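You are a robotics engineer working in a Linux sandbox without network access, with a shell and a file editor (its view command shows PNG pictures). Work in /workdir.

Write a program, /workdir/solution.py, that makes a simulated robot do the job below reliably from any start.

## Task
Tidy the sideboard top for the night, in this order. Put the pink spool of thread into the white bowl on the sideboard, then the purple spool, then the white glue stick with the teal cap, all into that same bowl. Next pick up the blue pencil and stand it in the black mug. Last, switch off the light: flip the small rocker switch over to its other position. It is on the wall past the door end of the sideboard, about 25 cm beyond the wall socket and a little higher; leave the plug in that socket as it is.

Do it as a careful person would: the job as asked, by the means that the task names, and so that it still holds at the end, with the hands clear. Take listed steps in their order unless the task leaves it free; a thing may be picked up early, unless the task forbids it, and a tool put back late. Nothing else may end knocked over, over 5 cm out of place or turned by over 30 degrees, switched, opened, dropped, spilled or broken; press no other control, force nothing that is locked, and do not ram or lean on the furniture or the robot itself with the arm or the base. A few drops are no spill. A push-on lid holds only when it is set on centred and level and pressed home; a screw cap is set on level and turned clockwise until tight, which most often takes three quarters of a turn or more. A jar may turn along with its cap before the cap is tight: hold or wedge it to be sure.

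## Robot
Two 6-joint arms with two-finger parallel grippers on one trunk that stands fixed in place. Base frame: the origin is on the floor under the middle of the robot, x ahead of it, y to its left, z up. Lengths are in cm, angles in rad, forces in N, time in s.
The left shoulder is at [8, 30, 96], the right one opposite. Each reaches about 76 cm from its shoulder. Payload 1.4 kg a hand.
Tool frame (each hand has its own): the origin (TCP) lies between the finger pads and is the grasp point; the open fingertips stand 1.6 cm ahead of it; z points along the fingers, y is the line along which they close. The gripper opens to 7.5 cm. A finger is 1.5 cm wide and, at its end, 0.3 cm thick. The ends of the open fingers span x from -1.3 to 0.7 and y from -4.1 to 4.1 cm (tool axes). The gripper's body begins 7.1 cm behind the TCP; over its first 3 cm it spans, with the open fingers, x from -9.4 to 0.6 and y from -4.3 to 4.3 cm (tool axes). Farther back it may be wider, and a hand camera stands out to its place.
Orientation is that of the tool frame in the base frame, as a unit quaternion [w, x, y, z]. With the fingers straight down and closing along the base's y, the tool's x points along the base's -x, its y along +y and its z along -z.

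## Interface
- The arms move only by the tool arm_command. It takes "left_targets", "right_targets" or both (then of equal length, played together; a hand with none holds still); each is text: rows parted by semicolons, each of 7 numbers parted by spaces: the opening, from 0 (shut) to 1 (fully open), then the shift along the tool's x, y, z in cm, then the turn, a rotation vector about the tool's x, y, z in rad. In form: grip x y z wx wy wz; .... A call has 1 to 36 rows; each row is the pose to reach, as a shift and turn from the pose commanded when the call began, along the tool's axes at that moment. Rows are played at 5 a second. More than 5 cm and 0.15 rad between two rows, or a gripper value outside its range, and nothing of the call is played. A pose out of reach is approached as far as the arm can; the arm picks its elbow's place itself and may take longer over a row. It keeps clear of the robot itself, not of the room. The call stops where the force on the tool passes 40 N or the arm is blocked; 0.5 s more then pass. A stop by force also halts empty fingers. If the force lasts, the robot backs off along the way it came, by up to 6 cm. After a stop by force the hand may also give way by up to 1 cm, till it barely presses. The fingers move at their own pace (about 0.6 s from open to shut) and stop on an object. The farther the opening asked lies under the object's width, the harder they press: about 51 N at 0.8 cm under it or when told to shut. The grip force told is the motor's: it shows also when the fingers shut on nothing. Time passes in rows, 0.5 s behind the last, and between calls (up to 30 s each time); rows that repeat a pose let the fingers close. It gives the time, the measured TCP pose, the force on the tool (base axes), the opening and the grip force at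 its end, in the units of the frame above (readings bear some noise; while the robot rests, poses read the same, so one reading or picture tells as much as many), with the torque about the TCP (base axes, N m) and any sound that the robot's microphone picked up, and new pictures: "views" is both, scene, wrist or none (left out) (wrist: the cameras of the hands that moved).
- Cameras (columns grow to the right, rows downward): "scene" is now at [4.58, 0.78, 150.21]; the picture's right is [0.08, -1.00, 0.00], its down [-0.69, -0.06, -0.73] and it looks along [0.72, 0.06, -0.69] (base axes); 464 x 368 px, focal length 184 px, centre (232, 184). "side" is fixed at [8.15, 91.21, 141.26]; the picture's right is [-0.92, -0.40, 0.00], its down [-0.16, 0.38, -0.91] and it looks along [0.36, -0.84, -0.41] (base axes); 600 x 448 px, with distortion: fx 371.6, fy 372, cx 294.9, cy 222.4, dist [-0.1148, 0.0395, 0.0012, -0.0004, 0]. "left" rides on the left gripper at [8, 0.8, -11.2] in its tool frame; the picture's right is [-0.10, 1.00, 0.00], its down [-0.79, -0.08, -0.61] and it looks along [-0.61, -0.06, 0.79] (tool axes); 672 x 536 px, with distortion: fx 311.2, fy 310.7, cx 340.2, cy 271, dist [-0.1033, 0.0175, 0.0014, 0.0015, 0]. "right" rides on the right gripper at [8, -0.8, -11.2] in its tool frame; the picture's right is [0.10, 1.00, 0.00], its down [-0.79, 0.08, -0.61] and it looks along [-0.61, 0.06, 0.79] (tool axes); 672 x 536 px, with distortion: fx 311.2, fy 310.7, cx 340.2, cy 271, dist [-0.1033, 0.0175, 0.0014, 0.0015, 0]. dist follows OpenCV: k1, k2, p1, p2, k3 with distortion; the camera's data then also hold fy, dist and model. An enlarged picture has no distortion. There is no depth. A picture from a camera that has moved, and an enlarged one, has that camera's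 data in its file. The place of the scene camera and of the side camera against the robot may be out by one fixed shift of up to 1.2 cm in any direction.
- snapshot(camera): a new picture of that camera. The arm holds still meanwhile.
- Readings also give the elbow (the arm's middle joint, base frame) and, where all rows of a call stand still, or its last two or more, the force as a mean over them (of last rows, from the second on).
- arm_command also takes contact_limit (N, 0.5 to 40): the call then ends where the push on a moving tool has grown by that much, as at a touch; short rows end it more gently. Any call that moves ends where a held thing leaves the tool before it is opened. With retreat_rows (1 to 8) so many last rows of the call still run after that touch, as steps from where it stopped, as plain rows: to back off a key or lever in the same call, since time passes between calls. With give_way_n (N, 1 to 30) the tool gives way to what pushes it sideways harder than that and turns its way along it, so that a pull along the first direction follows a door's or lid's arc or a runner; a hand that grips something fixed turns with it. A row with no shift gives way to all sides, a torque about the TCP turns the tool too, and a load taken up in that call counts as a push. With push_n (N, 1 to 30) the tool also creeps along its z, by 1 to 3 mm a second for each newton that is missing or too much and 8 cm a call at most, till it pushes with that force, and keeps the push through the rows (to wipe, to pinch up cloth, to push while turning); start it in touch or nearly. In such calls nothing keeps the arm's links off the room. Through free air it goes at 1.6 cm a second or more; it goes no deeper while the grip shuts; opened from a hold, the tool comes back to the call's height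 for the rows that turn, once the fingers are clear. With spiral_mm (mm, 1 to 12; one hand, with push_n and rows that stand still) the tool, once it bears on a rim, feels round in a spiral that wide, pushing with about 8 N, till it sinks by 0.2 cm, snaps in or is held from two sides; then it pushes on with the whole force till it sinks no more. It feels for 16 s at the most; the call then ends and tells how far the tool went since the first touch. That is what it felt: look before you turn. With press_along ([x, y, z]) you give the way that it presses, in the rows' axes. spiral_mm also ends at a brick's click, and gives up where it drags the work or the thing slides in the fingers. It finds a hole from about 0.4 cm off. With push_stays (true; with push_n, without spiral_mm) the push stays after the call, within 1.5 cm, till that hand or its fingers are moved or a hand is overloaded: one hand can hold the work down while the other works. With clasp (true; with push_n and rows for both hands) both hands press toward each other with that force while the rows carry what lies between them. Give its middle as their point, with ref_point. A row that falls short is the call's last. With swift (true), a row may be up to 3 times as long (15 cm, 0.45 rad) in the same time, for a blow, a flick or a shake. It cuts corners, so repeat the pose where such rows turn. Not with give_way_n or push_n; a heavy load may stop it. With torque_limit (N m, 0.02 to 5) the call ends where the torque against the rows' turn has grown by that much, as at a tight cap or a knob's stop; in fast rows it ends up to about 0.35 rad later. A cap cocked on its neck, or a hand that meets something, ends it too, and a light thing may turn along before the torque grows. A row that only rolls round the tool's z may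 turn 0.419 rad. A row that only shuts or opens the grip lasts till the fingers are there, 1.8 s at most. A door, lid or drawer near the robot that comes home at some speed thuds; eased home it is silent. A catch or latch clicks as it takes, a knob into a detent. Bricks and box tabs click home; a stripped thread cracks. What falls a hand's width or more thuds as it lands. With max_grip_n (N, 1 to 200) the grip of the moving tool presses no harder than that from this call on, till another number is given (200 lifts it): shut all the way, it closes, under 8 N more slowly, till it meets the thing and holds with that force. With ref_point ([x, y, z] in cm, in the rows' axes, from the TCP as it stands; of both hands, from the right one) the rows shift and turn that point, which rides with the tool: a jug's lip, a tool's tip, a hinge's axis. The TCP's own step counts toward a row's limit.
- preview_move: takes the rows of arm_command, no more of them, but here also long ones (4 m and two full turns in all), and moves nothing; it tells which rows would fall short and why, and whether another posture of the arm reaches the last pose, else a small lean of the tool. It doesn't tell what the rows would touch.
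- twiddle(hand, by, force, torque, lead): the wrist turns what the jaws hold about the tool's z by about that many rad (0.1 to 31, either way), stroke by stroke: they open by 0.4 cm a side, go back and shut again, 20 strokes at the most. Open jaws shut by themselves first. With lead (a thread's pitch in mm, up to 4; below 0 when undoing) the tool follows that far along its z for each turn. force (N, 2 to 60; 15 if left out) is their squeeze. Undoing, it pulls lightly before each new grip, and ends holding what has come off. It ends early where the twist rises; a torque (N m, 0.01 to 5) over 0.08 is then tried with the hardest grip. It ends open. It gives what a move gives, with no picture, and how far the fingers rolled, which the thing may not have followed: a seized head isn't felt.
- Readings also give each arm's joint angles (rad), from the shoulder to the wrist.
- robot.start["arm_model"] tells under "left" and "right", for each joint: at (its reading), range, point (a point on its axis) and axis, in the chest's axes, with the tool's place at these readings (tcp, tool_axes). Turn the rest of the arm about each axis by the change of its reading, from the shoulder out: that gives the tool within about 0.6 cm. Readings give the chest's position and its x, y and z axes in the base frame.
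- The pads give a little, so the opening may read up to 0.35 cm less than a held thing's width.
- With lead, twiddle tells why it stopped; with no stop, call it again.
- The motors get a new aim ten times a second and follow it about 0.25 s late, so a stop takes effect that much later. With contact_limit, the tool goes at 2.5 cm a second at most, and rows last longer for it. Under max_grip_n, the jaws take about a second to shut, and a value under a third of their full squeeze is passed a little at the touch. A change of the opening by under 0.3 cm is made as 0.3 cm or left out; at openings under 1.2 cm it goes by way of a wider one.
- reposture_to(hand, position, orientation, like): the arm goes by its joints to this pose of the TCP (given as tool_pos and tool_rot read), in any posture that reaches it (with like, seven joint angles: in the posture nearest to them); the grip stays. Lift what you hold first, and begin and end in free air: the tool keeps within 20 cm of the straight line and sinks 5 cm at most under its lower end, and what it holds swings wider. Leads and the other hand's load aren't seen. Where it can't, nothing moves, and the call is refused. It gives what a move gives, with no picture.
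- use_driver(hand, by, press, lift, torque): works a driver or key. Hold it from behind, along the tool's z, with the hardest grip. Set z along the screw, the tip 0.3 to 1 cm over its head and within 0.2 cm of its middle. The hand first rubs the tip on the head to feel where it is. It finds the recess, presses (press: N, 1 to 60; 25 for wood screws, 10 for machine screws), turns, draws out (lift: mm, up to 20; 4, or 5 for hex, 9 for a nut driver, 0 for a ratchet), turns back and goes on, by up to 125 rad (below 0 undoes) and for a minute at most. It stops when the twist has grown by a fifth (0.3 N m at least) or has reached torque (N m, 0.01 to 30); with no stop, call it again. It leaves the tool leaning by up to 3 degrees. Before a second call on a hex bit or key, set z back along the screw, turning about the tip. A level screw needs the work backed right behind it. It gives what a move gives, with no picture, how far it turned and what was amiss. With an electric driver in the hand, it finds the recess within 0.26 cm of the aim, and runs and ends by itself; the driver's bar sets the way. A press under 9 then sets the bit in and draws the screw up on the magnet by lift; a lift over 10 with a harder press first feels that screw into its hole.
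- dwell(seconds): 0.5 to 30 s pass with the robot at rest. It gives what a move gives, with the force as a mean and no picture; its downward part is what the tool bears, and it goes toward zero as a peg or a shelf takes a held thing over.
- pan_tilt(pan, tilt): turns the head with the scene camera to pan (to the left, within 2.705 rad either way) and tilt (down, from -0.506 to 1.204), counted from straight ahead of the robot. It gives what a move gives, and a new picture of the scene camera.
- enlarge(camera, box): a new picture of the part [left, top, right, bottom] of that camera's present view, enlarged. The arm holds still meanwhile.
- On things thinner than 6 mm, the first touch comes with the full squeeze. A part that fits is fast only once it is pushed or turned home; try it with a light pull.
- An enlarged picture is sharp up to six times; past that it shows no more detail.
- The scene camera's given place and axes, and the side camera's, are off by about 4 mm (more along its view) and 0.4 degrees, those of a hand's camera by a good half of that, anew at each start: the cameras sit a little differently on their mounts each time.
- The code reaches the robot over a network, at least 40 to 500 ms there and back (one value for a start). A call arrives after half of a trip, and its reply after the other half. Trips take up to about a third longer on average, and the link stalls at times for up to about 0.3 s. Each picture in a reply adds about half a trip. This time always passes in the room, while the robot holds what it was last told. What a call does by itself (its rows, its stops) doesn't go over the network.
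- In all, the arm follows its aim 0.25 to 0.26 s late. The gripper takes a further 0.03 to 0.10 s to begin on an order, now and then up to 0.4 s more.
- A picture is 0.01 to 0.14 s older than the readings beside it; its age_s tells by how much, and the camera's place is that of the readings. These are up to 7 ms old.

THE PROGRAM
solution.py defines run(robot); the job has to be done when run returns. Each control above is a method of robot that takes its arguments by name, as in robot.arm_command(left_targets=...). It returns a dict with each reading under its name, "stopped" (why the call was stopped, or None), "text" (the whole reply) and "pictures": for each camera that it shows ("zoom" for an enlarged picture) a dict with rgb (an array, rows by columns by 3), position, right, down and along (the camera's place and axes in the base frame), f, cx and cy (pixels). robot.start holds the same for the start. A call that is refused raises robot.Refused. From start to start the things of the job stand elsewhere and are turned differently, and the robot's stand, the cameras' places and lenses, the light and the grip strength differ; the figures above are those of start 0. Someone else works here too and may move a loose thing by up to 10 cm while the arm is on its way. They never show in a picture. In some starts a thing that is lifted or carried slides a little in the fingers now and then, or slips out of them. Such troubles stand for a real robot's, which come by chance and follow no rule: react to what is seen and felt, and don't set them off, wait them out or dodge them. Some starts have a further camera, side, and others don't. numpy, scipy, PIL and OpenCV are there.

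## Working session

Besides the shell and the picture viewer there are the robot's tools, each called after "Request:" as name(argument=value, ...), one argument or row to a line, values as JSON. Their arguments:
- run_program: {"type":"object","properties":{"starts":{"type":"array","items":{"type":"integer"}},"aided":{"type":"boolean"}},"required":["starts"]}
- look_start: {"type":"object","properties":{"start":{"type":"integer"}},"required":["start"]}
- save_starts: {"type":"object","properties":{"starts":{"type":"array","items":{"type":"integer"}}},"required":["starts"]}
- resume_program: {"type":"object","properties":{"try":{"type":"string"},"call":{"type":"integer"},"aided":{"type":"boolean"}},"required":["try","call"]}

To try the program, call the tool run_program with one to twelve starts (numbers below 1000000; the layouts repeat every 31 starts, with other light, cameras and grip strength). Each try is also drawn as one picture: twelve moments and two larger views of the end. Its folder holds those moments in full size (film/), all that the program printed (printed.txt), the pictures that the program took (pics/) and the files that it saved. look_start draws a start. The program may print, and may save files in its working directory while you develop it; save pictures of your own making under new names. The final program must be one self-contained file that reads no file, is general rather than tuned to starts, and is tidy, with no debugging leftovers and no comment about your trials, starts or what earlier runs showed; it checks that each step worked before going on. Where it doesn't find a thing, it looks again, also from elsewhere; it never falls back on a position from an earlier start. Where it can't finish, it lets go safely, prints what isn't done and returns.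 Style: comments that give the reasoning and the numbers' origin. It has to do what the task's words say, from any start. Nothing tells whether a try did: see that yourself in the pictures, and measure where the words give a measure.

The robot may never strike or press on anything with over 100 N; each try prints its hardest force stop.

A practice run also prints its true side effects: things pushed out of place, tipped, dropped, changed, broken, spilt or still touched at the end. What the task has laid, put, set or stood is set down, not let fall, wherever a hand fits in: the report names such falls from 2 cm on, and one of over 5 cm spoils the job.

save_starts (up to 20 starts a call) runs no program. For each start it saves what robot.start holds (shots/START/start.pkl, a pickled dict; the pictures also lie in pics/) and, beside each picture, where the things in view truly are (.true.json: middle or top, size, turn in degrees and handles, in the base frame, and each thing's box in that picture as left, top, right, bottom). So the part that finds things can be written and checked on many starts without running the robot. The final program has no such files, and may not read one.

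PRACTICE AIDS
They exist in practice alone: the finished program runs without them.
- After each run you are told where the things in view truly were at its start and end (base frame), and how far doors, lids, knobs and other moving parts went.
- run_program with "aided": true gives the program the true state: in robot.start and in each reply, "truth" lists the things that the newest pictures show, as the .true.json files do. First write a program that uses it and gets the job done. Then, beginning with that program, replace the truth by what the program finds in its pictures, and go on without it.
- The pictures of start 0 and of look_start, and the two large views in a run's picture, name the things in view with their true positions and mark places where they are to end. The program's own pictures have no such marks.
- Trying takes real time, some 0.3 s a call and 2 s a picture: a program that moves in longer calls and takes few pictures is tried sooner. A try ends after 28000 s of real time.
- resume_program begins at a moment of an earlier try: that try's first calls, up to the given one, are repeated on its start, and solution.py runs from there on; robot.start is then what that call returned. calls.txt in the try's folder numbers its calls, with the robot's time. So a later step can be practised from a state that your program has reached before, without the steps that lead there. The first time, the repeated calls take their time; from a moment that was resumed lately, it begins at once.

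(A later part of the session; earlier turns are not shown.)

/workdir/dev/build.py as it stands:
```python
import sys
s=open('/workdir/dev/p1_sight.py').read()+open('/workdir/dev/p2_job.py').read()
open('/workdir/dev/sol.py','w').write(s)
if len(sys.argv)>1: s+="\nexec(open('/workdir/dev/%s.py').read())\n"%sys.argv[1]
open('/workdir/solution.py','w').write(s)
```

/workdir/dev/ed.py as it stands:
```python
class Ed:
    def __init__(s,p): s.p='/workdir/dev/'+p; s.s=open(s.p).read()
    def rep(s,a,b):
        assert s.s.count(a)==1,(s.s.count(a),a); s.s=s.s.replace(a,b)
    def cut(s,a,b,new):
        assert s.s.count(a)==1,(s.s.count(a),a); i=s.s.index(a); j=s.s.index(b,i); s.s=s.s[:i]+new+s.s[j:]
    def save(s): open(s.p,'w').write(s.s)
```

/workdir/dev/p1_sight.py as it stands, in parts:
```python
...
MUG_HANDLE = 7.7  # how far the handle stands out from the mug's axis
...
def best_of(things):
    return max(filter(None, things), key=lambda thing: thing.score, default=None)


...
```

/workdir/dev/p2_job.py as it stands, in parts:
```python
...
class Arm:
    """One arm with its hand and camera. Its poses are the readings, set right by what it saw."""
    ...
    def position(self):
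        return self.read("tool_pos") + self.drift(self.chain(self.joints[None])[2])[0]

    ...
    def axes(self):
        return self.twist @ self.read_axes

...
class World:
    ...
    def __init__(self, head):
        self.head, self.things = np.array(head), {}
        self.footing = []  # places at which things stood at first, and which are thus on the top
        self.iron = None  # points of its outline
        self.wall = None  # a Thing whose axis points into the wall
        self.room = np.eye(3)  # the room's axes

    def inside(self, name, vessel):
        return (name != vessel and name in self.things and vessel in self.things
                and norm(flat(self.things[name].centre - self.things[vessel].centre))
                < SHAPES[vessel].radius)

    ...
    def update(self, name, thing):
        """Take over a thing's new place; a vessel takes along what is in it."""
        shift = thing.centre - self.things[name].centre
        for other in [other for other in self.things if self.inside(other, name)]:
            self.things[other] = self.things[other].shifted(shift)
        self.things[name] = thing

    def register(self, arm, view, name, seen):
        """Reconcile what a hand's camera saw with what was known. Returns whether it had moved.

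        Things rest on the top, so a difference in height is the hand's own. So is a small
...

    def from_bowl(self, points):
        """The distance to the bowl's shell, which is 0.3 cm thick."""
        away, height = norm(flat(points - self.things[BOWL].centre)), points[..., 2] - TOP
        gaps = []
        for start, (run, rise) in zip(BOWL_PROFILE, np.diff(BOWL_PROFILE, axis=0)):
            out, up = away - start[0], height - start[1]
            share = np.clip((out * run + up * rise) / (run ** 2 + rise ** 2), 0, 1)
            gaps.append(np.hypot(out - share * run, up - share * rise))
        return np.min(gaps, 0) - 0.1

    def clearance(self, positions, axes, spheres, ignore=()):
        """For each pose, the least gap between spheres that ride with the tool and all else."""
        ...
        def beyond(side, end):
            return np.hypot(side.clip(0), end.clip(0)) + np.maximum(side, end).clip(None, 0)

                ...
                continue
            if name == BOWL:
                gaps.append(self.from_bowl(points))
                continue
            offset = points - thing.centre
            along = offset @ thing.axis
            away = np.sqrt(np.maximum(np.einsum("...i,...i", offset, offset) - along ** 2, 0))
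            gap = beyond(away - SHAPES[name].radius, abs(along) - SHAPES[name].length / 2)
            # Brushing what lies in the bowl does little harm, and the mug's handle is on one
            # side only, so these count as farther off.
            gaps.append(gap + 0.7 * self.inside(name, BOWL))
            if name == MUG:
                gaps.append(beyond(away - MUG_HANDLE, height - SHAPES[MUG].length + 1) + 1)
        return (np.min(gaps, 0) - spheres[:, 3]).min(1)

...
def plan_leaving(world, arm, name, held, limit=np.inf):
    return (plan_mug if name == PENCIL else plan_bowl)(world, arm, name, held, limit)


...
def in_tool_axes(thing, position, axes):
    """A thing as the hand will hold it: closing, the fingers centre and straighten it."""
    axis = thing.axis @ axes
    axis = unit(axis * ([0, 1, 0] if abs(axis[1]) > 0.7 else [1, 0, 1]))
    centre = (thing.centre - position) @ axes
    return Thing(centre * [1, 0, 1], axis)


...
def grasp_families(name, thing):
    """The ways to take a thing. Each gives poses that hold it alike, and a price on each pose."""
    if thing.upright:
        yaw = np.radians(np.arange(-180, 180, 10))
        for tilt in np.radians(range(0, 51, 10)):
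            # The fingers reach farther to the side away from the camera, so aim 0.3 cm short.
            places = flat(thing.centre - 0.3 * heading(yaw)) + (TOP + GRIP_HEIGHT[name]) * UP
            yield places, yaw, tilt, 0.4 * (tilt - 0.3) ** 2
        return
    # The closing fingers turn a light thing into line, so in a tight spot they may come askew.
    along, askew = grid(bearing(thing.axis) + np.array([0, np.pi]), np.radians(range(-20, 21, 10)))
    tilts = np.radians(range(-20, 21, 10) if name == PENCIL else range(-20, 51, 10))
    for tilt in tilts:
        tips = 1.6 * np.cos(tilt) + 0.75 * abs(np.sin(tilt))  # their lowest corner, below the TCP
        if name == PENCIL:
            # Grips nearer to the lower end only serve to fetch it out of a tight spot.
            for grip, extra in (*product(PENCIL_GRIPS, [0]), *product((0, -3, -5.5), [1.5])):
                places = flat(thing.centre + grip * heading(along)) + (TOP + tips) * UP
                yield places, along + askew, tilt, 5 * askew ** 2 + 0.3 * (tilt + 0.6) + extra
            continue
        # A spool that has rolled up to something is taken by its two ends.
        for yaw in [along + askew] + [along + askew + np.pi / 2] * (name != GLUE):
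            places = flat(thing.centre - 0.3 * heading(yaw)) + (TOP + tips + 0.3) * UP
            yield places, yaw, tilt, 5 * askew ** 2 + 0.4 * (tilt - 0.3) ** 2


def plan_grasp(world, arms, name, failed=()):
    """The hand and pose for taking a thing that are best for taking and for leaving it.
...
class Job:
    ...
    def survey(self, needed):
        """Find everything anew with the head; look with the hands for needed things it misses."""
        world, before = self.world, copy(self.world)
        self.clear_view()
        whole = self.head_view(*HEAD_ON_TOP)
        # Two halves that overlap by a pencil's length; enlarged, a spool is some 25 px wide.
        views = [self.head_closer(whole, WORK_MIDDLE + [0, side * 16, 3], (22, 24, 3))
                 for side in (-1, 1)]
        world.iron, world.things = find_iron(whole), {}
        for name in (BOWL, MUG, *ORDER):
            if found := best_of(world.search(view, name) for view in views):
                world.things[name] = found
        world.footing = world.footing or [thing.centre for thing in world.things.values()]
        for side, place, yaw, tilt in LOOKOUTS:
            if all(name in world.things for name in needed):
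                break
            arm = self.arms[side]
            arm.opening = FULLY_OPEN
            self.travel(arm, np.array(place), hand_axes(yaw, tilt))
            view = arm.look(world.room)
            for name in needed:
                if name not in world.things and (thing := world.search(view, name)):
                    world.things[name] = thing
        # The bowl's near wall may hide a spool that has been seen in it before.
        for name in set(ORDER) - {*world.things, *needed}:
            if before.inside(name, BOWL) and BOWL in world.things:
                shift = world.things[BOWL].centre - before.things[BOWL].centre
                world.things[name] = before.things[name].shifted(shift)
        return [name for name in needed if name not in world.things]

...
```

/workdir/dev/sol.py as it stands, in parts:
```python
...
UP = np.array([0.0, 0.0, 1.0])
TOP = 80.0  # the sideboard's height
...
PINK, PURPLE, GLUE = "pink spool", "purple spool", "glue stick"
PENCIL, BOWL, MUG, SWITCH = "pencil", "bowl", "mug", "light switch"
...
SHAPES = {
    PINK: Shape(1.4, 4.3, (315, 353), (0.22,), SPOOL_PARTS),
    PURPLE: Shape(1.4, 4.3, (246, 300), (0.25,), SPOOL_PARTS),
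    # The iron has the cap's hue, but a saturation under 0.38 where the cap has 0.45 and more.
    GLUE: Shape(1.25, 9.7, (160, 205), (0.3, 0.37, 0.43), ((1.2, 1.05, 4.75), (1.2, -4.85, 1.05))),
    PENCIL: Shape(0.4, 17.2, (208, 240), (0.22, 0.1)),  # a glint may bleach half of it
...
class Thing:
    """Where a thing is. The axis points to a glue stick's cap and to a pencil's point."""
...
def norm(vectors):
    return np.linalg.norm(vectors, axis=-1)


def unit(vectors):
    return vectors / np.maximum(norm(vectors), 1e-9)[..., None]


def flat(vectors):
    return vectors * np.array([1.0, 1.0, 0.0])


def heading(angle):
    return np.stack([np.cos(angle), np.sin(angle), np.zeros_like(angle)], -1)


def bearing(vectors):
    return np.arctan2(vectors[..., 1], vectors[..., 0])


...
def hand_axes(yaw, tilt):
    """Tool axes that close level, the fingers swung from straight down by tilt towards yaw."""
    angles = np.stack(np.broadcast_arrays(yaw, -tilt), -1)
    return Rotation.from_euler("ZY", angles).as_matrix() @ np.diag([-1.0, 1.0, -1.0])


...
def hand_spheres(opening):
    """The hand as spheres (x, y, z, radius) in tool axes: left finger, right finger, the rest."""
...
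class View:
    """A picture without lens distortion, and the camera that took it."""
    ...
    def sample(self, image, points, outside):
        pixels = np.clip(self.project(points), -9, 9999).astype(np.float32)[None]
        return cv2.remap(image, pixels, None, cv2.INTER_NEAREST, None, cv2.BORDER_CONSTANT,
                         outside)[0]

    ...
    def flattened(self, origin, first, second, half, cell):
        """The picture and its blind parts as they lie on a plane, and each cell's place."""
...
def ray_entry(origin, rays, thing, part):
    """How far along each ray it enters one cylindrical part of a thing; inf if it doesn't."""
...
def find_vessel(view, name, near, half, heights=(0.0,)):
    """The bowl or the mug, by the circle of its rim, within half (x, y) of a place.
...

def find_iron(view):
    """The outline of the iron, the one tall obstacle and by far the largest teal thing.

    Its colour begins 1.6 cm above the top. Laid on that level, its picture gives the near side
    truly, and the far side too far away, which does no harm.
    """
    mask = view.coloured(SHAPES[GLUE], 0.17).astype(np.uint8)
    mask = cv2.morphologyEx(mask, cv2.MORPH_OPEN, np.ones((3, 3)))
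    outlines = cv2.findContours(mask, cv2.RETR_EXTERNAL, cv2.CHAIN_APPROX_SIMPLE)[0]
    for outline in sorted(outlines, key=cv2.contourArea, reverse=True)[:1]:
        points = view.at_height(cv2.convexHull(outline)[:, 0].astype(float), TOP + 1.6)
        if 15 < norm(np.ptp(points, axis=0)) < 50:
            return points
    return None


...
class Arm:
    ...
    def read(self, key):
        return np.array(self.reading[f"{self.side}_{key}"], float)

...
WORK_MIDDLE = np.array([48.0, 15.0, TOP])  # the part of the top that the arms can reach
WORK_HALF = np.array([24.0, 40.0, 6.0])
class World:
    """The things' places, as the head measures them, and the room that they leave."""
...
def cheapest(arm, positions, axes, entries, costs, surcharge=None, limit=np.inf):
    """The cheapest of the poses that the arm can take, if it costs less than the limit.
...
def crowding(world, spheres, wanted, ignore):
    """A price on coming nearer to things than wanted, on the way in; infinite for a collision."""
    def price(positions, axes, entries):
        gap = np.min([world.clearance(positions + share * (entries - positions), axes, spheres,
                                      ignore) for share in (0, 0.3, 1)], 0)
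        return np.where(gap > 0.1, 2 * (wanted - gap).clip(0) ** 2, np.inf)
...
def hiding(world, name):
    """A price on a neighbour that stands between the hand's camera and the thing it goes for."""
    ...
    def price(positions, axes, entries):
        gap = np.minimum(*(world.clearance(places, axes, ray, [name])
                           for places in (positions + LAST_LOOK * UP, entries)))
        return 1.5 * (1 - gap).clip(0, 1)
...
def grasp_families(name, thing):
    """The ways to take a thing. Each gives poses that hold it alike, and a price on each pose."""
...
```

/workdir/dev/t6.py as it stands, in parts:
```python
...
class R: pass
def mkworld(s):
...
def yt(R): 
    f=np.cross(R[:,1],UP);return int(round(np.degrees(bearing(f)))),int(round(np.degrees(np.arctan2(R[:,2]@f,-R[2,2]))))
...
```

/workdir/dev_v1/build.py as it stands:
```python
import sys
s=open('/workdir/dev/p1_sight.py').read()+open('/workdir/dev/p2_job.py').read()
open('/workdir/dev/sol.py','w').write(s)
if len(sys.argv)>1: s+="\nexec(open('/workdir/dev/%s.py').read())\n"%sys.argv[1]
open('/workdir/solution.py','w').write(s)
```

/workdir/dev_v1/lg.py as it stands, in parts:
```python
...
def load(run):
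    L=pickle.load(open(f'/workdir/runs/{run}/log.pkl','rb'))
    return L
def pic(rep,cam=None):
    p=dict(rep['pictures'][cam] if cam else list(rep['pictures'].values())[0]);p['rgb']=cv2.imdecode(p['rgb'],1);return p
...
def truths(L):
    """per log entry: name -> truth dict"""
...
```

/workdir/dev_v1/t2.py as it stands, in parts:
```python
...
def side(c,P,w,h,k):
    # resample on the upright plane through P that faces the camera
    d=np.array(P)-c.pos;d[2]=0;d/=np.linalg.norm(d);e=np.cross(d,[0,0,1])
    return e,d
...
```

```bash
cd /workdir && python3 dev/build.py >/dev/null; cat > dev/t20.py <<'EOF'
import sys; sys.path.insert(0,'/workdir/dev')
from t6 import *
import importlib
def pencil_case(s):
    r=R();r.start=pickle.load(open(f'/workdir/shots/{s}/start.pkl','rb'));w=mkworld(s);w.iron=find_iron(View(r.start['pictures']['scene']))
    arms=[Arm(r,h) for h in('left','right')]
    for a in arms:a.parked=a.located=True
    b=w.things[BOWL].centre
    for n,a in zip((PINK,PURPLE,GLUE),(3.1,5.2,1.0)):
        w.things[n]=Thing(flat(b)+2.3*heading(a)+(TOP+.5+SHAPES[n].length/2)*UP,UP)
    return w,arms
def describe(w,p):
    if p is None: return 'NONE'
    t=w.things[PENCIL];y,ti=yt(p.axes);sk=(y-np.degrees(bearing(t.axis))+90)%180-90
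    h=in_tool_axes(t,p.position,p.axes);l=plan_leaving(w,p.arm,PENCIL,h)
    c1=w.clearance(p.position[None],p.axes[None],np.vstack(hand_spheres(3.2)),[PENCIL])[0]
    return f'{p.arm.side[0]} yaw{y:5d} tilt{ti:4d} skew{sk:4.0f} grip{h.centre@h.axis*np.sign(h.axis[0]):5.1f} gap{c1:4.1f} ${p.cost:.1f} > {yt(l.axes) if l else None}'
if __name__=='__main__':
  for s in range(31):
    w,arms=pencil_case(s)
    print(f'{s:2d}',describe(w,plan_grasp(w,arms,PENCIL)))
EOF
cd dev && python3 t20.py > /tmp/a.txt; cd ..; python3 - <<'EOF'
import sys; sys.path.insert(0,'/workdir/dev')
from ed import Ed
e=Ed('/workdir/dev/p2_job.py')
e.rep('''            # Grips nearer to the lower end only serve to fetch it out of a tight spot.
''','''            # Askew, a corner of each finger meets it first, and tilted, one of these is too high.
            costs = (5 + 200 * tilt ** 2) * askew ** 2 + 0.3 * (tilt + 0.6)
            # Grips nearer to the lower end only serve to fetch it out of a tight spot.
''')
e.rep("yield places, along + askew, tilt, 5 * askew ** 2 + 0.3 * (tilt + 0.6) + extra","yield places, along + askew, tilt, costs + extra")
e.save()
EOF
python3 dev/build.py; cd dev; python3 t20.py > /tmp/b.txt; paste -d'|' /tmp/a.txt /tmp/b.txt | awk -F'|' '{ if ($1==$2) print $1; else print $1 "  ==> " $2}'
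```

```text
Traceback (most recent call last):
  File "/workdir/dev/t20.py", line 20, in <module>
    w,arms=pencil_case(s)
           ~~~~~~~~~~~^^^
  File "/workdir/dev/t20.py", line 8, in pencil_case
    b=w.things[BOWL].centre
      ~~~~~~~~^^^^^^
KeyError: 'bowl'
Traceback (most recent call last):
  File "<stdin>", line 3, in <module>
  File "/workdir/dev/ed.py", line 2, in __init__
    def __init__(s,p): s.p='/workdir/dev/'+p; s.s=open(s.p).read()
                                                  ~~~~^^^^^
FileNotFoundError: [Errno 2] No such file or directory: '/workdir/dev//workdir/dev/p2_job.py'
Traceback (most recent call last):
  File "/workdir/dev/t20.py", line 20, in <module>
    w,arms=pencil_case(s)
           ~~~~~~~~~~~^^^
  File "/workdir/dev/t20.py", line 8, in pencil_case
    b=w.things[BOWL].centre
      ~~~~~~~~^^^^^^
KeyError: 'bowl'
```

```bash
cd /workdir && python3 - <<'EOF'
import sys; sys.path.insert(0,'/workdir/dev')
from ed import Ed
e=Ed('t20.py')
e.rep("    b=w.things[BOWL].centre\n","    w.things.setdefault(BOWL,Thing(np.array([w.wall.centre[0]-25,w.wall.centre[1]+45,83.05]),UP))\n    b=w.things[BOWL].centre\n")
e.rep("    w,arms=pencil_case(s)\n    print","    w,arms=pencil_case(s)\n    if PENCIL not in w.things or MUG not in w.things: print(s,'unseen');continue\n    print")
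e.save()
EOF
cd dev && python3 t20.py > /tmp/a.txt; cd ..; python3 - <<'EOF'
import sys; sys.path.insert(0,'/workdir/dev')
from ed import Ed
e=Ed('p2_job.py')
e.rep('''            # Grips nearer to the lower end only serve to fetch it out of a tight spot.
''','''            # Askew, a corner of each finger meets it first, and tilted, one of these is too high.
            costs = (5 + 200 * tilt ** 2) * askew ** 2 + 0.3 * (tilt + 0.6)
            # Grips nearer to the lower end only serve to fetch it out of a tight spot.
''')
e.rep("yield places, along + askew, tilt, 5 * askew ** 2 + 0.3 * (tilt + 0.6) + extra","yield places, along + askew, tilt, costs + extra")
e.save()
EOF
python3 dev/build.py; cd dev; python3 t20.py > /tmp/b.txt; paste -d'|' /tmp/a.txt /tmp/b.txt | awk -F'|' '{ if ($1==$2) print $1; else print $1 "  ==> " $2}'
```

```text
Traceback (most recent call last):
  File "/workdir/dev/t20.py", line 21, in <module>
    w,arms=pencil_case(s)
           ~~~~~~~~~~~^^^
  File "/workdir/dev/t20.py", line 8, in pencil_case
    w.things.setdefault(BOWL,Thing(np.array([w.wall.centre[0]-25,w.wall.centre[1]+45,83.05]),UP))
                                             ^^^^^^^^^^^^^
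AttributeError: 'NoneType' object has no attribute 'centre'
Traceback (most recent call last):
  File "/workdir/dev/t20.py", line 21, in <module>
    w,arms=pencil_case(s)
           ~~~~~~~~~~~^^^
  File "/workdir/dev/t20.py", line 8, in pencil_case
    w.things.setdefault(BOWL,Thing(np.array([w.wall.centre[0]-25,w.wall.centre[1]+45,83.05]),UP))
                                             ^^^^^^^^^^^^^
AttributeError: 'NoneType' object has no attribute 'centre'
```

```bash
cd /workdir && cat > dev/t20.py <<'EOF'
import sys,re,glob,pickle,importlib,numpy as np
sys.path.insert(0,'/workdir/dev')
class R: pass
def cases(S):
    seen={}
    for d in sorted(glob.glob('/workdir/runs/0[01]*_start*')+glob.glob('/workdir/runs/0[2-9]*_start*')):
        try: T=open(d+'/trace.txt').read()
        except: continue
        if '======== pencil' not in T or int(d.split('/')[-1][:3])<9: continue
        s=int(d.split('start')[1]);pre=T.split('======== pencil')[0]
        blk=pre[pre.rfind('survey missing'):]
        w=S.World([4.6,.8,150])
        for m in re.finditer(r'^\s+([a-z ]+): \[(.*?)\](?: ax\[(.*?)\])?',blk,re.M):
            w.things[m.group(1)]=S.Thing(np.array(m.group(2).split(),float),S.unit(np.array((m.group(3) or '0 0 1').split(),float)))
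        m=re.findall(r'switch: \[(.*?)\]',pre)
        if not m or S.PENCIL not in w.things or S.MUG not in w.things: continue
        w.wall=S.Thing(np.array(m[-1].split(),float),np.array([1.,0,0]))
        r=R();r.start=pickle.load(open(f'/workdir/shots/{s%31}/start.pkl','rb'))
        w.iron=S.find_iron(S.View(r.start['pictures']['scene']))
        arms=[S.Arm(r,h) for h in('left','right')]
        for a in arms:a.parked=a.located=True
        seen[s%31]=(w,arms)
    return dict(sorted(seen.items()))
def yt(S,R): 
    f=np.cross(R[:,1],S.UP);return int(round(np.degrees(S.bearing(f)))),int(round(np.degrees(np.arctan2(R[:,2]@f,-R[2,2]))))
def describe(S,w,p):
    if p is None: return 'NONE'
    t=w.things[S.PENCIL];y,ti=yt(S,p.axes);sk=(y-np.degrees(S.bearing(t.axis))+90)%180-90
    h=S.in_tool_axes(t,p.position,p.axes);l=S.plan_leaving(w,p.arm,S.PENCIL,h)
    c1=w.clearance(p.position[None],p.axes[None],np.vstack(S.hand_spheres(3.2)),[S.PENCIL])[0]
    return f'{p.arm.side[0]} yaw{y:5d} tilt{ti:4d} skew{sk:4.0f} grip{h.centre@h.axis*np.sign(h.axis[0]):5.1f} gap{c1:4.1f} ${p.cost:.1f} > {yt(S,l.axes) if l else None}'
if __name__=='__main__':
  S=importlib.import_module(sys.argv[1])
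  for s,(w,arms) in cases(S).items():
    print(f'{s:2d}',describe(S,w,S.plan_grasp(w,arms,S.PENCIL)))
EOF
cd dev; python3 t20.py final_v1 > /tmp/a.txt & python3 t20.py sol > /tmp/b.txt; wait; paste -d'|' /tmp/a.txt /tmp/b.txt | awk -F'|' '{ if ($1==$2) print $1; else print $1 "  ==> " $2}'
```

```text
 0 l yaw  128 tilt -20 skew   0 grip  5.0 gap 2.0 $0.8 > (10, 70)
 1 l yaw  105 tilt -20 skew  20 grip  4.7 gap 1.9 $1.5 > (17, 70)  ==>  1 l yaw  105 tilt   0 skew  20 grip  4.7 gap 1.9 $1.7 > (17, 83)
 2 l yaw   70 tilt -20 skew  10 grip  4.9 gap 2.0 $0.8 > (-1, 70)  ==>  2 l yaw -120 tilt -20 skew  -0 grip  5.0 gap 2.0 $0.8 > (-1, 70)
 5 l yaw -114 tilt -10 skew -10 grip  4.9 gap 1.9 $1.0 > (8, 80)  ==>  5 l yaw -104 tilt   0 skew   0 grip  3.6 gap 2.0 $1.0 > (8, 83)
 6 l yaw  117 tilt -20 skew -10 grip  4.9 gap 2.0 $1.0 > (2, 70)  ==>  6 l yaw  127 tilt -20 skew  -0 grip  5.0 gap 2.0 $1.0 > (2, 70)
 8 l yaw  101 tilt -20 skew   0 grip  5.0 gap 2.0 $0.6 > (15, 70)
 9 l yaw   -4 tilt   0 skew -20 grip  4.7 gap 1.8 $1.4 > (14, 90)
10 l yaw   75 tilt -20 skew   0 grip  5.0 gap 2.0 $0.7 > (5, 70)
11 l yaw   93 tilt -20 skew  -0 grip  5.0 gap 2.0 $0.6 > (3, 70)
12 l yaw   86 tilt -20 skew   0 grip  5.0 gap 2.0 $0.6 > (8, 70)
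13 l yaw   56 tilt -10 skew   0 grip  5.0 gap 2.0 $0.5 > (6, 80)
14 l yaw   91 tilt -20 skew  -0 grip  5.0 gap 2.0 $0.7 > (20, 70)
15 l yaw  -89 tilt -20 skew   0 grip  5.0 gap 2.0 $0.6 > (13, 70)
16 l yaw  112 tilt -20 skew   0 grip  5.0 gap 2.0 $0.7 > (18, 70)
17 l yaw   93 tilt -20 skew   0 grip  5.0 gap 2.0 $0.8 > (1, 70)
18 l yaw  -89 tilt   0 skew  -0 grip  5.0 gap 2.0 $0.6 > (-2, 90)
19 l yaw   93 tilt -20 skew -10 grip  4.9 gap 2.0 $1.0 > (4, 70)  ==> 19 l yaw  103 tilt -20 skew  -0 grip  5.0 gap 2.0 $1.0 > (4, 70)
20 l yaw   74 tilt -10 skew  20 grip  4.7 gap 1.3 $3.0 > (-19, 80)  ==> 20 l yaw   74 tilt -10 skew  20 grip  4.7 gap 1.3 $3.7 > (-19, 80)
21 l yaw  106 tilt -20 skew  -0 grip  5.0 gap 2.0 $0.8 > (4, 70)
22 l yaw   81 tilt -20 skew  10 grip  4.9 gap 2.0 $0.8 > (7, 70)  ==> 22 l yaw   71 tilt   0 skew  -0 grip  3.6 gap 1.9 $1.0 > (7, 83)
23 l yaw -109 tilt -20 skew  -0 grip  5.0 gap 2.0 $0.6 > (-3, 70)
24 l yaw -120 tilt -20 skew  20 grip  4.7 gap 2.0 $2.2 > (9, 70)  ==> 24 l yaw -120 tilt -20 skew  20 grip  4.7 gap 2.0 $5.2 > (9, 70)
25 l yaw   85 tilt -20 skew   0 grip  5.0 gap 2.0 $0.6 > (15, 70)
26 l yaw  100 tilt -10 skew   0 grip  5.0 gap 1.8 $1.0 > (4, 80)
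27 l yaw   87 tilt -20 skew   0 grip  5.0 gap 2.0 $0.6 > (5, 70)
28 l yaw   76 tilt -20 skew  -0 grip  5.0 gap 2.0 $0.6 > (3, 70)
29 l yaw  104 tilt -20 skew   0 grip  5.0 gap 2.0 $0.7 > (10, 70)
30 l yaw -128 tilt -20 skew  -0 grip  5.0 gap 2.0 $0.9 > (3, 70)
```

```bash
cd /workdir/dev && cat > t21.py <<'EOF'
from t20 import *
import sol as S
C=cases(S)
for s in map(int,sys.argv[1:]):
  w,arms=C[s];th=w.things[S.PENCIL];print('layout',s,th.centre,np.degrees(S.bearing(th.axis)),w.things[S.MUG].centre)
  for handle in (7.7,0):
    S.MUG_HANDLE=handle;out=[]
    hidden=S.hiding(w,S.PENCIL)
    for arm in arms:
      for positions,yaw,tilt,costs in S.grasp_families(S.PENCIL,th):
        axes=S.hand_axes(yaw,tilt);price=S.crowding(w,np.vstack(S.hand_spheres(3.2)),2.0,[S.PENCIL])
        p=S.cheapest(arm,positions,axes,positions+7*S.UP,costs+0*yaw,lambda *q:2*price(*q)+hidden(*q))
        if p:
            l=S.plan_leaving(w,arm,S.PENCIL,S.in_tool_axes(th,p.position,p.axes))
            out.append((p.cost+(l.cost if l else 5),describe(S,w,p)+(f' leave${l.cost:.1f}' if l else '')))
    print(' handle',handle)
    for c,o in sorted(out)[:7]: print(f'  {c:.1f}',o)
EOF
python3 t21.py 24 20 9 1
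```

```text
layout 24 [43.21 37.14 80.4 ] -140.26769712804426 [58.05 38.1  84.75]
 handle 7.7
  4.3 l yaw -120 tilt -20 skew  20 grip  4.7 gap 2.0 $4.3 > (9, 70) leave$0.0
  5.3 l yaw -120 tilt -20 skew  20 grip  3.4 gap 2.0 $4.6 > (9, 70) leave$0.7
  6.6 l yaw   40 tilt -10 skew   0 grip -5.5 gap 2.0 $1.6 > None
  6.7 l yaw   40 tilt   0 skew   0 grip -5.5 gap 2.0 $1.7 > None
  6.7 l yaw   40 tilt  10 skew   0 grip -5.5 gap 2.0 $1.7 > None
  6.8 l yaw   40 tilt  20 skew   0 grip -3.0 gap 2.0 $1.8 > None
  6.8 l yaw   40 tilt  20 skew   0 grip -5.5 gap 2.0 $1.8 > None
 handle 0
  0.6 l yaw   50 tilt   0 skew  10 grip  4.9 gap 1.8 $0.6 > (9, 90) leave$0.0
  0.6 l yaw   50 tilt   0 skew  10 grip  3.5 gap 2.0 $0.3 > (9, 83) leave$0.3
  1.0 l yaw   50 tilt  10 skew  10 grip  4.9 gap 1.8 $0.7 > (-6, 93) leave$0.2
  1.5 l yaw   50 tilt -10 skew  10 grip  3.5 gap 1.9 $1.4 > (9, 80) leave$0.2
  1.6 l yaw   50 tilt  10 skew  10 grip  3.5 gap 2.0 $0.6 > (9, 86) leave$1.1
  2.5 l yaw   60 tilt -10 skew  20 grip  4.7 gap 2.0 $2.5 > (9, 80) leave$0.0
  2.9 l yaw   50 tilt  20 skew  10 grip  4.9 gap 1.8 $1.3 > (9, 89) leave$1.6
layout 20 [37.05 32.34 80.4 ] -126.06940989958102 [43.35 27.15 84.75]
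 handle 7.7
  3.3 l yaw   74 tilt -10 skew  20 grip  4.7 gap 1.3 $3.3 > (-19, 80) leave$0.0
  5.1 l yaw   64 tilt -20 skew  10 grip  4.9 gap 1.0 $5.1 > (-4, 70) leave$0.0
  7.8 l yaw   74 tilt   0 skew  20 grip  4.7 gap 0.8 $7.6 > (-19, 83) leave$0.2
  11.3 l yaw   74 tilt -10 skew  20 grip  3.4 gap 0.5 $10.9 > (-19, 80) leave$0.4
  14.0 l yaw   64 tilt -20 skew  10 grip  3.5 gap 0.2 $13.5 > (-4, 70) leave$0.4
 handle 0
  0.1 l yaw -126 tilt -20 skew   0 grip  5.0 gap 2.0 $0.1 > (-4, 70) leave$0.0
  0.2 l yaw   54 tilt -10 skew   0 grip  5.0 gap 2.0 $0.1 > (-19, 80) leave$0.0
  0.3 l yaw   54 tilt -10 skew   0 grip  3.6 gap 2.0 $0.1 > (-19, 80) leave$0.2
  0.4 l yaw   54 tilt   0 skew   0 grip  5.0 gap 2.0 $0.2 > (-19, 83) leave$0.2
  0.6 l yaw -126 tilt -20 skew   0 grip  3.6 gap 2.0 $0.2 > (-4, 70) leave$0.4
  0.6 l yaw   64 tilt   0 skew  10 grip  3.5 gap 2.0 $0.3 > (-19, 83) leave$0.3
  1.3 l yaw   64 tilt  10 skew  10 grip  4.9 gap 1.9 $0.6 > (-19, 86) leave$0.7
layout 9 [44.52 29.38 80.4 ] 15.708637829015748 [58.8  42.75 84.75]
 handle 7.7
  1.1 l yaw   -4 tilt   0 skew -20 grip  4.7 gap 1.8 $1.1 > (14, 90) leave$0.0
  1.2 l yaw   -4 tilt   0 skew -20 grip  3.4 gap 2.0 $0.8 > (14, 83) leave$0.4
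  1.9 l yaw   -4 tilt  10 skew -20 grip  4.7 gap 1.9 $1.6 > (-1, 93) leave$0.2
  2.2 l yaw    6 tilt  10 skew -10 grip  3.5 gap 1.6 $1.1 > (14, 86) leave$1.1
  3.2 l yaw   16 tilt  20 skew   0 grip  3.6 gap 2.0 $0.3 > (14, 89) leave$2.9
  4.4 l yaw   16 tilt  20 skew   0 grip  5.0 gap 1.6 $0.8 > (14, 89) leave$3.5
  6.6 l yaw   16 tilt -10 skew   0 grip -5.5 gap 2.0 $1.6 > None
 handle 0
  0.3 l yaw   16 tilt   0 skew   0 grip  5.0 gap 2.0 $0.3 > (14, 90) leave$0.0
  0.4 l yaw   16 tilt   0 skew   0 grip  3.6 gap 2.0 $0.2 > (14, 83) leave$0.2
  0.4 l yaw   16 tilt  10 skew   0 grip  5.0 gap 2.0 $0.2 > (14, 93) leave$0.2
  1.2 l yaw   16 tilt  10 skew   0 grip  3.6 gap 2.0 $0.2 > (14, 86) leave$1.0
  1.7 l yaw   16 tilt  20 skew   0 grip  5.0 gap 2.0 $0.3 > (-16, 96) leave$1.4
  3.2 l yaw   16 tilt  20 skew   0 grip  3.6 gap 2.0 $0.3 > (14, 89) leave$2.9
  6.6 l yaw   16 tilt -10 skew   0 grip -5.5 gap 2.0 $1.6 > None
layout 1 [33.33 26.84 80.4 ] 84.85723544211577 [44.4  41.7  84.75]
 handle 7.7
  1.0 l yaw  105 tilt   0 skew  20 grip  4.7 gap 1.9 $0.8 > (17, 83) leave$0.2
  1.2 l yaw  105 tilt   0 skew  20 grip  3.4 gap 2.0 $0.8 > (17, 83) leave$0.4
  1.5 l yaw  105 tilt -10 skew  20 grip  4.7 gap 1.9 $1.5 > (17, 80) leave$0.0
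  1.9 l yaw  105 tilt -10 skew  20 grip  3.4 gap 2.0 $1.5 > (17, 80) leave$0.4
  2.3 l yaw  105 tilt  10 skew  20 grip  4.7 gap 1.9 $1.6 > (2, 86) leave$0.7
  3.1 l yaw  105 tilt  10 skew  20 grip  3.4 gap 2.0 $1.6 > (-13, 86) leave$1.5
  3.5 l yaw   85 tilt  20 skew   0 grip  3.6 gap 1.9 $0.3 > (-28, 89) leave$3.1
 handle 0
  0.3 l yaw   85 tilt -10 skew   0 grip  3.6 gap 2.0 $0.1 > (17, 80) leave$0.1
  0.4 l yaw   85 tilt   0 skew   0 grip  5.0 gap 2.0 $0.2 > (17, 83) leave$0.2
  0.4 l yaw   85 tilt   0 skew   0 grip  3.6 gap 2.0 $0.2 > (17, 83) leave$0.2
  0.5 l yaw   85 tilt -10 skew   0 grip  5.0 gap 1.7 $0.5 > (17, 80) leave$0.0
  0.6 l yaw   85 tilt -20 skew   0 grip  3.6 gap 1.8 $0.3 > (17, 70) leave$0.4
  0.9 l yaw   85 tilt -20 skew   0 grip  5.0 gap 1.6 $0.9 > (17, 70) leave$0.0
  1.0 l yaw   85 tilt  10 skew   0 grip  5.0 gap 2.0 $0.2 > (17, 86) leave$0.7
```

```bash
cd /workdir/dev && cat lg.py; cat > t22.py <<'EOF'
import json,glob,re,sys
from sol import *
def load_view(f):
    j=json.load(open(f[:-4]+'.json'));j['rgb']=cv2.imread(f)[...,::-1].copy();return View(j)
if __name__=='__main__':
  out=[]
  for f,yaw in (('017_start57/pics/193_zoom',-89),('017_start55/pics/152_zoom',-28)):
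    v=load_view(f'/workdir/runs/{f}.png');m=find_vessel(v,MUG,WORK_MIDDLE,WORK_HALF[:2]);print(m)
    d=heading(np.radians(yaw))
    im,_,pl=v.flattened(flat(m.centre)+4*d+85*UP,d,-UP,(6,6),0.025)
    im=np.ascontiguousarray(im.clip(0,255).astype(np.uint8))
    for k in range(0,481,40): im[k,::4]=(255,0,0);im[::4,k]=(255,0,0)
    out.append(im)
  cv2.imwrite('/workdir/m.png',np.hstack(out)[...,::-1])
EOF
python3 t22.py
```

```text
import pickle,sys,numpy as np,cv2
sys.path.insert(0,'/workdir/dev')
np.set_printoptions(precision=2,suppress=True,linewidth=200)
def load(run):
    L=pickle.load(open(f'/workdir/runs/{run}/log.pkl','rb'))
    return L
def pic(rep,cam=None):
    p=dict(rep['pictures'][cam] if cam else list(rep['pictures'].values())[0]);p['rgb']=cv2.imdecode(p['rgb'],1);return p
KEY={'glue stick':'glue stick','pencil':'pencil','mug':'mug','finished blue flower bowl':'bowl','light switch rocker':'switch'}
def truths(L):
    """per log entry: name -> truth dict"""
    cur={};out=[]
    for n,k,r in L:
        T=r.get('truth') or []
        T=T['things'] if isinstance(T,dict) else T
        cur=dict(cur);sp=[t for t in T if t['name']=='thread spool']
        for t in T:
            if t['name'] in KEY:
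                t=dict(t)
                if t['name']=='mug': c=np.array(t['centre']);t['centre']=c-(np.array(t['handles'][0])-c)*[.35,.35,0]
                cur[KEY[t['name']]]=t
        if len(sp)==2: cur['pink spool'],cur['purple spool']=sp
        elif len(sp)==1 and 'pink spool' in cur:
            cur[min(('pink spool','purple spool'),key=lambda k:np.linalg.norm(np.array(cur[k]['centre'])-sp[0]['centre']))]=sp[0]
        out.append(cur)
    return out
class Rb:
    def __init__(s,start): s.start=start
Thing(centre=array([50.4 , 33.6 , 84.75]), axis=array([0., 0., 1.]), score=np.float64(0.618360698223114))
Thing(centre=array([58.05, 38.1 , 84.75]), axis=array([0., 0., 1.]), score=np.float64(0.6938093304634094))
```

View /workdir/m.png

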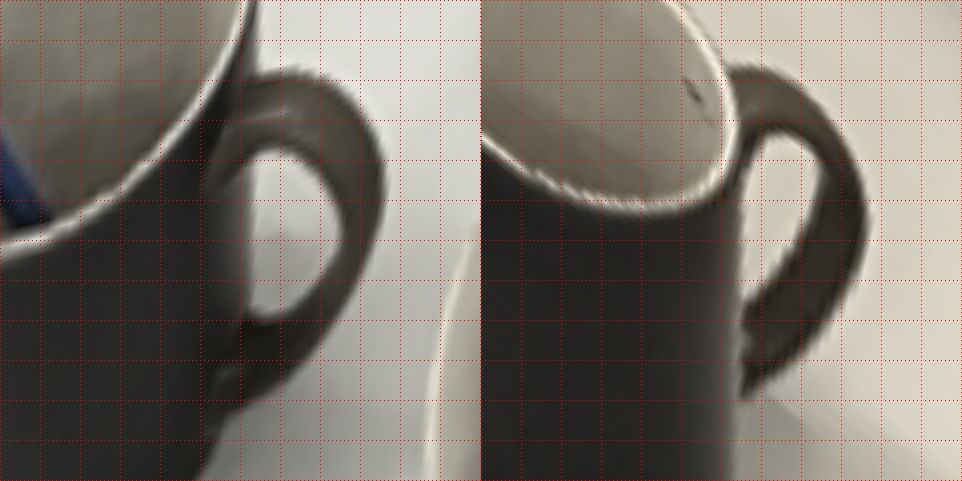

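```bash
cd /workdir && python3 - <<'EOF'
import sys; sys.path.insert(0,'/workdir/dev')
from ed import Ed
e=Ed('p1_sight.py')
e.rep('''def find_iron(view):''','''def find_handle(view, mug):
    """The direction of the mug's handle, if it shows as a dark arc with the white top round it."""
    shape, value = SHAPES[MUG], np.ascontiguousarray(view.hsv[..., 2])
    ways, arc = heading(np.radians(np.arange(0, 360, 4))), np.radians(np.arange(-60, 61, 10))

    def dark(radius):
        """The arc's middle line has a radius of 3.2 cm, round a point 0.7 above the wall's middle."""
        points = (mug.centre + ways[:, None] * (shape.radius + radius * np.cos(arc))[:, None]
                  + np.outer(0.7 + radius * np.sin(arc), UP)).reshape(-1, 3)
        body = (shape.radius + 0.3, -shape.length / 2 - 0.3, shape.length / 2 + 0.3)
        clear = np.isinf(ray_entry(view.position, unit(points - view.position), mug, body))
        return (clear & (view.sample(value, points, 1) < 0.5)).reshape(len(ways), -1).mean(1)
    scores = dark(3.2) - dark(4.7)
    best = scores > scores.max() - 0.1
    mean = ways[best].mean(0)
    return unit(mean) if scores.max() > 0.4 and norm(mean) > 0.95 else None


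def find_iron(view):''')
e.save()
EOF
python3 dev/build.py; cd dev; cat > t23.py <<'EOF'
import glob
from lg import *
from sol import *
res=[]
for d in sorted(glob.glob('/workdir/runs/01*_start*')):
    try: L=load(d.split('/')[-1])
    except: continue
    T=truths(L);o=[]
    for i,(n,k,r) in enumerate(L):
        if n=='pan_tilt' and abs(k['pan']-.2)<.01 and i+2<len(L) and L[i+1][0]==L[i+2][0]=='enlarge' and 'mug' in T[i+2]:
            v=View(pic(L[i+2][2]));t=T[i+2]['mug'];m=find_vessel(v,MUG,t['centre'],(4,4))
            if m is None: o.append('nomug');continue
            tb=bearing(np.array(t['handles'][0])-t['centre']);rel=np.degrees(np.angle(np.exp(1j*(tb-bearing(m.centre-v.position)))))
            h=find_handle(v,m)
            o.append('-' if h is None else '%.0f'%np.degrees(np.angle(np.exp(1j*(bearing(h)-tb)))))
    if o: res.append((round(rel),d.split('/')[-1],' '.join(o)))
for r in sorted(res): print(*r)
EOF
python3 t23.py
```

```text
-173 013_start5 - - - - -
-123 012_start26 1 1 1 1 1
-63 012_start24 1 -1 -1 -1 -1
-63 018_start55 1 1 1 1 1 1
-43 012_start22 -3 -3 -3 -3 -3 -3
-43 013_start22 -3 -3 -3 -3 -3
-39 014_start45 -4 -4 -4 -4 -4 -3
-38 016_start45 -4 -4 -4 -4 -2
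-37 011_start14 -4 -4 -4 -4 -4 -4
-37 012_start14 -4 -4 -4 -4 -4
-28 013_start28 - - - - -
-23 011_start19 - - - - - - -
-23 016_start50 - - - - -
-22 010_start13 - - - - - - -
-22 014_start44 - - - - -
-14 010_start11 - - - - -
-13 014_start42 - - - - -
-1 012_start18 - - - - -
-1 016_start49 - - - - -
0 011_start18 - - - - -
1 013_start27 - - - - -
17 013_start29 - - - - - - -
24 016_start48 - - - - -
25 011_start17 - - - - -
31 012_start23 3 3 3 3 4
50 013_start0 2 2 2 2 -0
51 011_start16 4 4 4 4 2
52 014_start47 2 2 2 2 2 2
52 016_start47 2 2 2 2 2
58 011_start20 -1 -1 -1 -1 3
63 016_start51 1 -0 -0 -0 3
71 012_start21 -1 -1 -1 -1 -1
71 016_start52 1 1 1 1 1 1
80 014_start46 -3 -1 -1 -1 -1
80 016_start46 -3 -3 -3 -3 -3
81 011_start15 -1 -1 -1 -1 -1
96 010_start2 -1 -3 -3 -3 -3
100 010_start12 -3 -3 -3 -3 -1
100 014_start43 -3 -3 -3 -3 -3
116 013_start6 -1 -1 -1 -1 -1
120 012_start25 -3 -3 -3 -3 1
130 010_start10 -3 -3 -3 -3 -3
132 010_start9 -4 -4 -4 -4 -4 -4 -4 -4 -4 -4
132 011_start9 -4 -4 -4 -4 -2
132 014_start40 -4 -4 -4 -4 -2
132 014_start41 -3 -3 -3 -3 -3
150 013_start30 -6 -6 -6 -6 -6
```

```bash
cd /workdir && python3 - <<'EOF'
import sys; sys.path.insert(0,'/workdir/dev')
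from ed import Ed
e=Ed('p1_sight.py')
e.rep('''    ways, arc = heading(np.radians(np.arange(0, 360, 4))), np.radians(np.arange(-60, 61, 10))

    def dark(radius):
        """The arc's middle line has a radius of 3.2 cm, round a point 0.7 above the wall's middle."""
        points = (mug.centre + ways[:, None] * (shape.radius + radius * np.cos(arc))[:, None]
                  + np.outer(0.7 + radius * np.sin(arc), UP)).reshape(-1, 3)
        body = (shape.radius + 0.3, -shape.length / 2 - 0.3, shape.length / 2 + 0.3)
        clear''','''    ways, arc = heading(np.radians(np.arange(0, 360, 4))), np.radians(np.arange(-60, 61, 10))
    body = (shape.radius + 0.3, -shape.length / 2 - 0.3, shape.length / 2 + 0.3)

    def dark(radius):
        points = (mug.centre + ways[:, None] * (shape.radius + radius * np.cos(arc))[:, None]
                  + np.outer(0.7 + radius * np.sin(arc), UP)).reshape(-1, 3)
        clear''')
e.rep('''    scores = dark(3.2) - dark(4.7)
    best = scores > scores.max() - 0.1
    mean = ways[best].mean(0)
''','''    # The arc's radius is 3.2 cm, about a point on the mug's wall 0.7 cm above its middle.
    scores = dark(3.2) - dark(4.7)
    mean = ways[scores > scores.max() - 0.1].mean(0)
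''')
e.save()
e=Ed('p2_job.py')
e.rep('''        self.iron = None  # points of its outline
''','''        self.iron = None  # points of its outline
        self.handle = None  # the direction of the mug's handle
''')
e.rep('''        self.things[name] = thing

    def register''','''        self.things[name] = thing
        if name == MUG and norm(shift) > 1:  # whoever moved it may have turned it too
            self.handle = None

    def register''')
e.rep('''            # Brushing what lies in the bowl does little harm, and the mug's handle is on one
            # side only, so these count as farther off.
            gaps.append(gap + 0.7 * self.inside(name, BOWL))
            if name == MUG:
                gaps.append(beyond(away - MUG_HANDLE, height - SHAPES[MUG].length + 1) + 1)
''','''            # Brushing what lies in the bowl does little harm, so that counts as farther off.
            gaps.append(gap + 0.7 * self.inside(name, BOWL))
        if MUG in self.things:
            gaps.append(beyond(self.from_handle(points), height - SHAPES[MUG].length + 0.5))
''')
e.rep('''    def from_bowl(self, points):''','''    def from_handle(self, points):
        """How far points lie from the mug's handle, seen from above."""
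        offset = flat(points - self.things[MUG].centre)
        if self.handle is None:  # it may be on any side, but most likely not on just this one
            return norm(offset) - MUG_HANDLE + 1
        along = (offset @ self.handle).clip(0, MUG_HANDLE - 1.3)  # 1.3 cm: its width, and 6 degrees
        return norm(offset - along[..., None] * self.handle) - 1.3

    def from_bowl(self, points):''')
e.rep('''        world.footing = world.footing or [thing''','''        world.handle = find_handle(views[1], world.things[MUG]) if MUG in world.things else None
        world.footing = world.footing or [thing''')
e.save()
e=Ed('t20.py')
e.rep("        seen[s%31]=(w,arms)","""        L=lg.load(d.split('/')[-1]);n=int(re.findall(r'\\[ *(\\d+)\\]',pre)[-1]);L=[l for l in L if l[0]!='preview_move']
        if hasattr(S,'find_handle'): w.handle=S.find_handle(S.View(lg.pic(L[n][2])),w.things[S.MUG])
        seen[s%31]=(w,arms)""")
e.rep("class R: pass","import lg\nclass R: pass")
e.rep("print(f'{s:2d}',describe(S,w,S.plan_grasp(w,arms,S.PENCIL)))","print(f'{s:2d}',describe(S,w,S.plan_grasp(w,arms,S.PENCIL)),'' if getattr(w,'handle',1) is not None else 'nohandle')")
e.save()
EOF
python3 dev/build.py; cd dev; python3 t20.py sol
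```

```text
Traceback (most recent call last):
  File "/workdir/dev/t20.py", line 37, in <module>
    for s,(w,arms) in cases(S).items():
                      ~~~~~^^^
  File "/workdir/dev/t20.py", line 23, in cases
    L=lg.load(d.split('/')[-1]);n=int(re.findall(r'\[ *(\d+)\]',pre)[-1]);L=[l for l in L if l[0]!='preview_move']
                                      ~~~~~~~~~~~~~~~~~~~~~~~~~~~~~~^^^^
IndexError: list index out of range
```

```bash
cd /workdir && python3 - <<'EOF'
import sys; sys.path.insert(0,'/workdir/dev')
from ed import Ed
e=Ed('p1_sight.py')
e.rep('''    """The direction of the mug's handle, if it shows as a dark arc with the white top round it."""''',
'''    """The mug's handle, its axis pointing outwards, if it shows as a dark arc against white."""''')
e.rep('''    return unit(mean) if scores.max() > 0.4 and norm(mean) > 0.95 else None
''','''    found = scores.max() > 0.4 and norm(mean) > 0.95  # the best directions have to agree
    return Thing(mug.centre, unit(mean), scores.max()) if found else None
''')
e.save()
e=Ed('p2_job.py')
e.rep("        self.handle = None  # the direction of the mug's handle\n","        self.handle = None  # a Thing whose axis points the way of the mug's handle\n")
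e.rep('''        along = (offset @ self.handle).clip(0, MUG_HANDLE - 1.3)  # 1.3 cm: its width, and 6 degrees
        return norm(offset - along[..., None] * self.handle) - 1.3
''','''        radius = 1.3  # half its width, and the 6 degrees by which its direction may be off
        along = (offset @ self.handle.axis).clip(0, MUG_HANDLE - radius)
        return norm(offset - along[..., None] * self.handle.axis) - radius
''')
e.rep('''        world.handle = find_handle(views[1], world.things[MUG]) if MUG in world.things else None
''','''        mug = world.things.get(MUG)
        world.handle = mug and best_of(find_handle(view, mug) for view in views)
''')
e.save()
e=Ed('t20.py')
e.rep("if '======== pencil' not in T or","if '======== pencil' not in T or '======== pink' not in T or")
e.save()
EOF
python3 dev/build.py; cd dev; python3 t20.py sol
```

```text
Traceback (most recent call last):
  File "/workdir/dev/t20.py", line 37, in <module>
    for s,(w,arms) in cases(S).items():
                      ~~~~~^^^
  File "/workdir/dev/t20.py", line 23, in cases
    L=lg.load(d.split('/')[-1]);n=int(re.findall(r'\[ *(\d+)\]',pre)[-1]);L=[l for l in L if l[0]!='preview_move']
                                      ~~~~~~~~~~~~~~~~~~~~~~~~~~~~~~^^^^
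IndexError: list index out of range
```

```bash
cd /workdir/dev; grep -m2 '======== pencil' ../runs/018_start55/trace.txt; sed -i "s|re.findall(r'\\\\\[ \*(\\\\d+)\\\\\]',pre)|re.findall(r'^\\\\[ *(\\\\d+) ',pre,re.M)|" t20.py; grep -n "findall(r'^" t20.py | cut -c1-150; python3 t20.py sol
```

```text
[114 t= 176.9] ======== pencil
23:        L=lg.load(d.split('/')[-1]);n=int(re.findall(r'^\[ *(\d+) ',pre,re.M)[-1]);L=[l for l in L if l[0]!='preview_move']
 0 l yaw  128 tilt -20 skew   0 grip  5.0 gap 2.0 $0.8 > (10, 70) 
 1 l yaw   75 tilt   0 skew -10 grip  3.5 gap 1.8 $1.3 > (17, 83) 
 2 l yaw -120 tilt -20 skew  -0 grip  5.0 gap 2.0 $0.8 > (-1, 70) 
 5 l yaw -114 tilt   0 skew -10 grip  4.9 gap 2.0 $1.2 > (-22, 90) nohandle
 6 l yaw  127 tilt -20 skew  -0 grip  5.0 gap 2.0 $1.0 > (2, 70) 
 8 l yaw  101 tilt -20 skew   0 grip  5.0 gap 2.0 $0.6 > (15, 70) 
 9 l yaw   16 tilt   0 skew   0 grip  5.0 gap 2.0 $0.6 > (14, 90) 
10 l yaw   75 tilt -20 skew   0 grip  5.0 gap 2.0 $0.7 > (5, 70) 
11 l yaw   93 tilt -20 skew  -0 grip  5.0 gap 2.0 $0.6 > (3, 70) nohandle
12 l yaw   86 tilt -20 skew   0 grip  5.0 gap 2.0 $0.6 > (8, 70) 
13 l yaw   56 tilt -10 skew   0 grip  5.0 gap 2.0 $0.5 > (6, 80) nohandle
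14 l yaw   91 tilt -20 skew  -0 grip  5.0 gap 2.0 $0.7 > (20, 70) 
15 l yaw  -89 tilt -20 skew   0 grip  5.0 gap 2.0 $0.6 > (13, 70) 
16 l yaw  112 tilt -20 skew   0 grip  5.0 gap 2.0 $0.7 > (18, 70) 
17 l yaw   93 tilt -20 skew   0 grip  5.0 gap 2.0 $0.8 > (1, 70) nohandle
18 l yaw  -89 tilt   0 skew  -0 grip  5.0 gap 2.0 $0.6 > (-2, 90) nohandle
19 l yaw  103 tilt -20 skew  -0 grip  5.0 gap 2.0 $1.0 > (4, 70) nohandle
20 l yaw -126 tilt -20 skew   0 grip  5.0 gap 2.0 $0.9 > (-4, 70) 
21 l yaw  106 tilt -20 skew  -0 grip  5.0 gap 2.0 $0.8 > (4, 70) 
22 l yaw   71 tilt -20 skew  -0 grip  5.0 gap 2.0 $0.6 > (7, 70) 
23 l yaw -109 tilt -20 skew  -0 grip  5.0 gap 2.0 $0.6 > (-3, 70) 
24 l yaw   50 tilt   0 skew  10 grip  4.9 gap 1.8 $0.9 > (9, 90) 
25 l yaw   85 tilt -20 skew   0 grip  5.0 gap 2.0 $0.6 > (15, 70) 
26 l yaw  100 tilt -20 skew   0 grip  5.0 gap 2.0 $0.8 > (4, 70) 
27 l yaw   87 tilt -20 skew   0 grip  5.0 gap 2.0 $0.6 > (5, 70) nohandle
28 l yaw   76 tilt -20 skew  -0 grip  5.0 gap 2.0 $0.6 > (3, 70) nohandle
29 l yaw  104 tilt -20 skew   0 grip  5.0 gap 2.0 $0.7 > (10, 70) nohandle
30 l yaw -128 tilt -20 skew  -0 grip  5.0 gap 2.0 $0.9 > (3, 70) 
```

```bash
cd /workdir && awk 'length>100' dev/p1_sight.py dev/p2_job.py; python3 dev/build.py shim
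```

```text
(no output)
```

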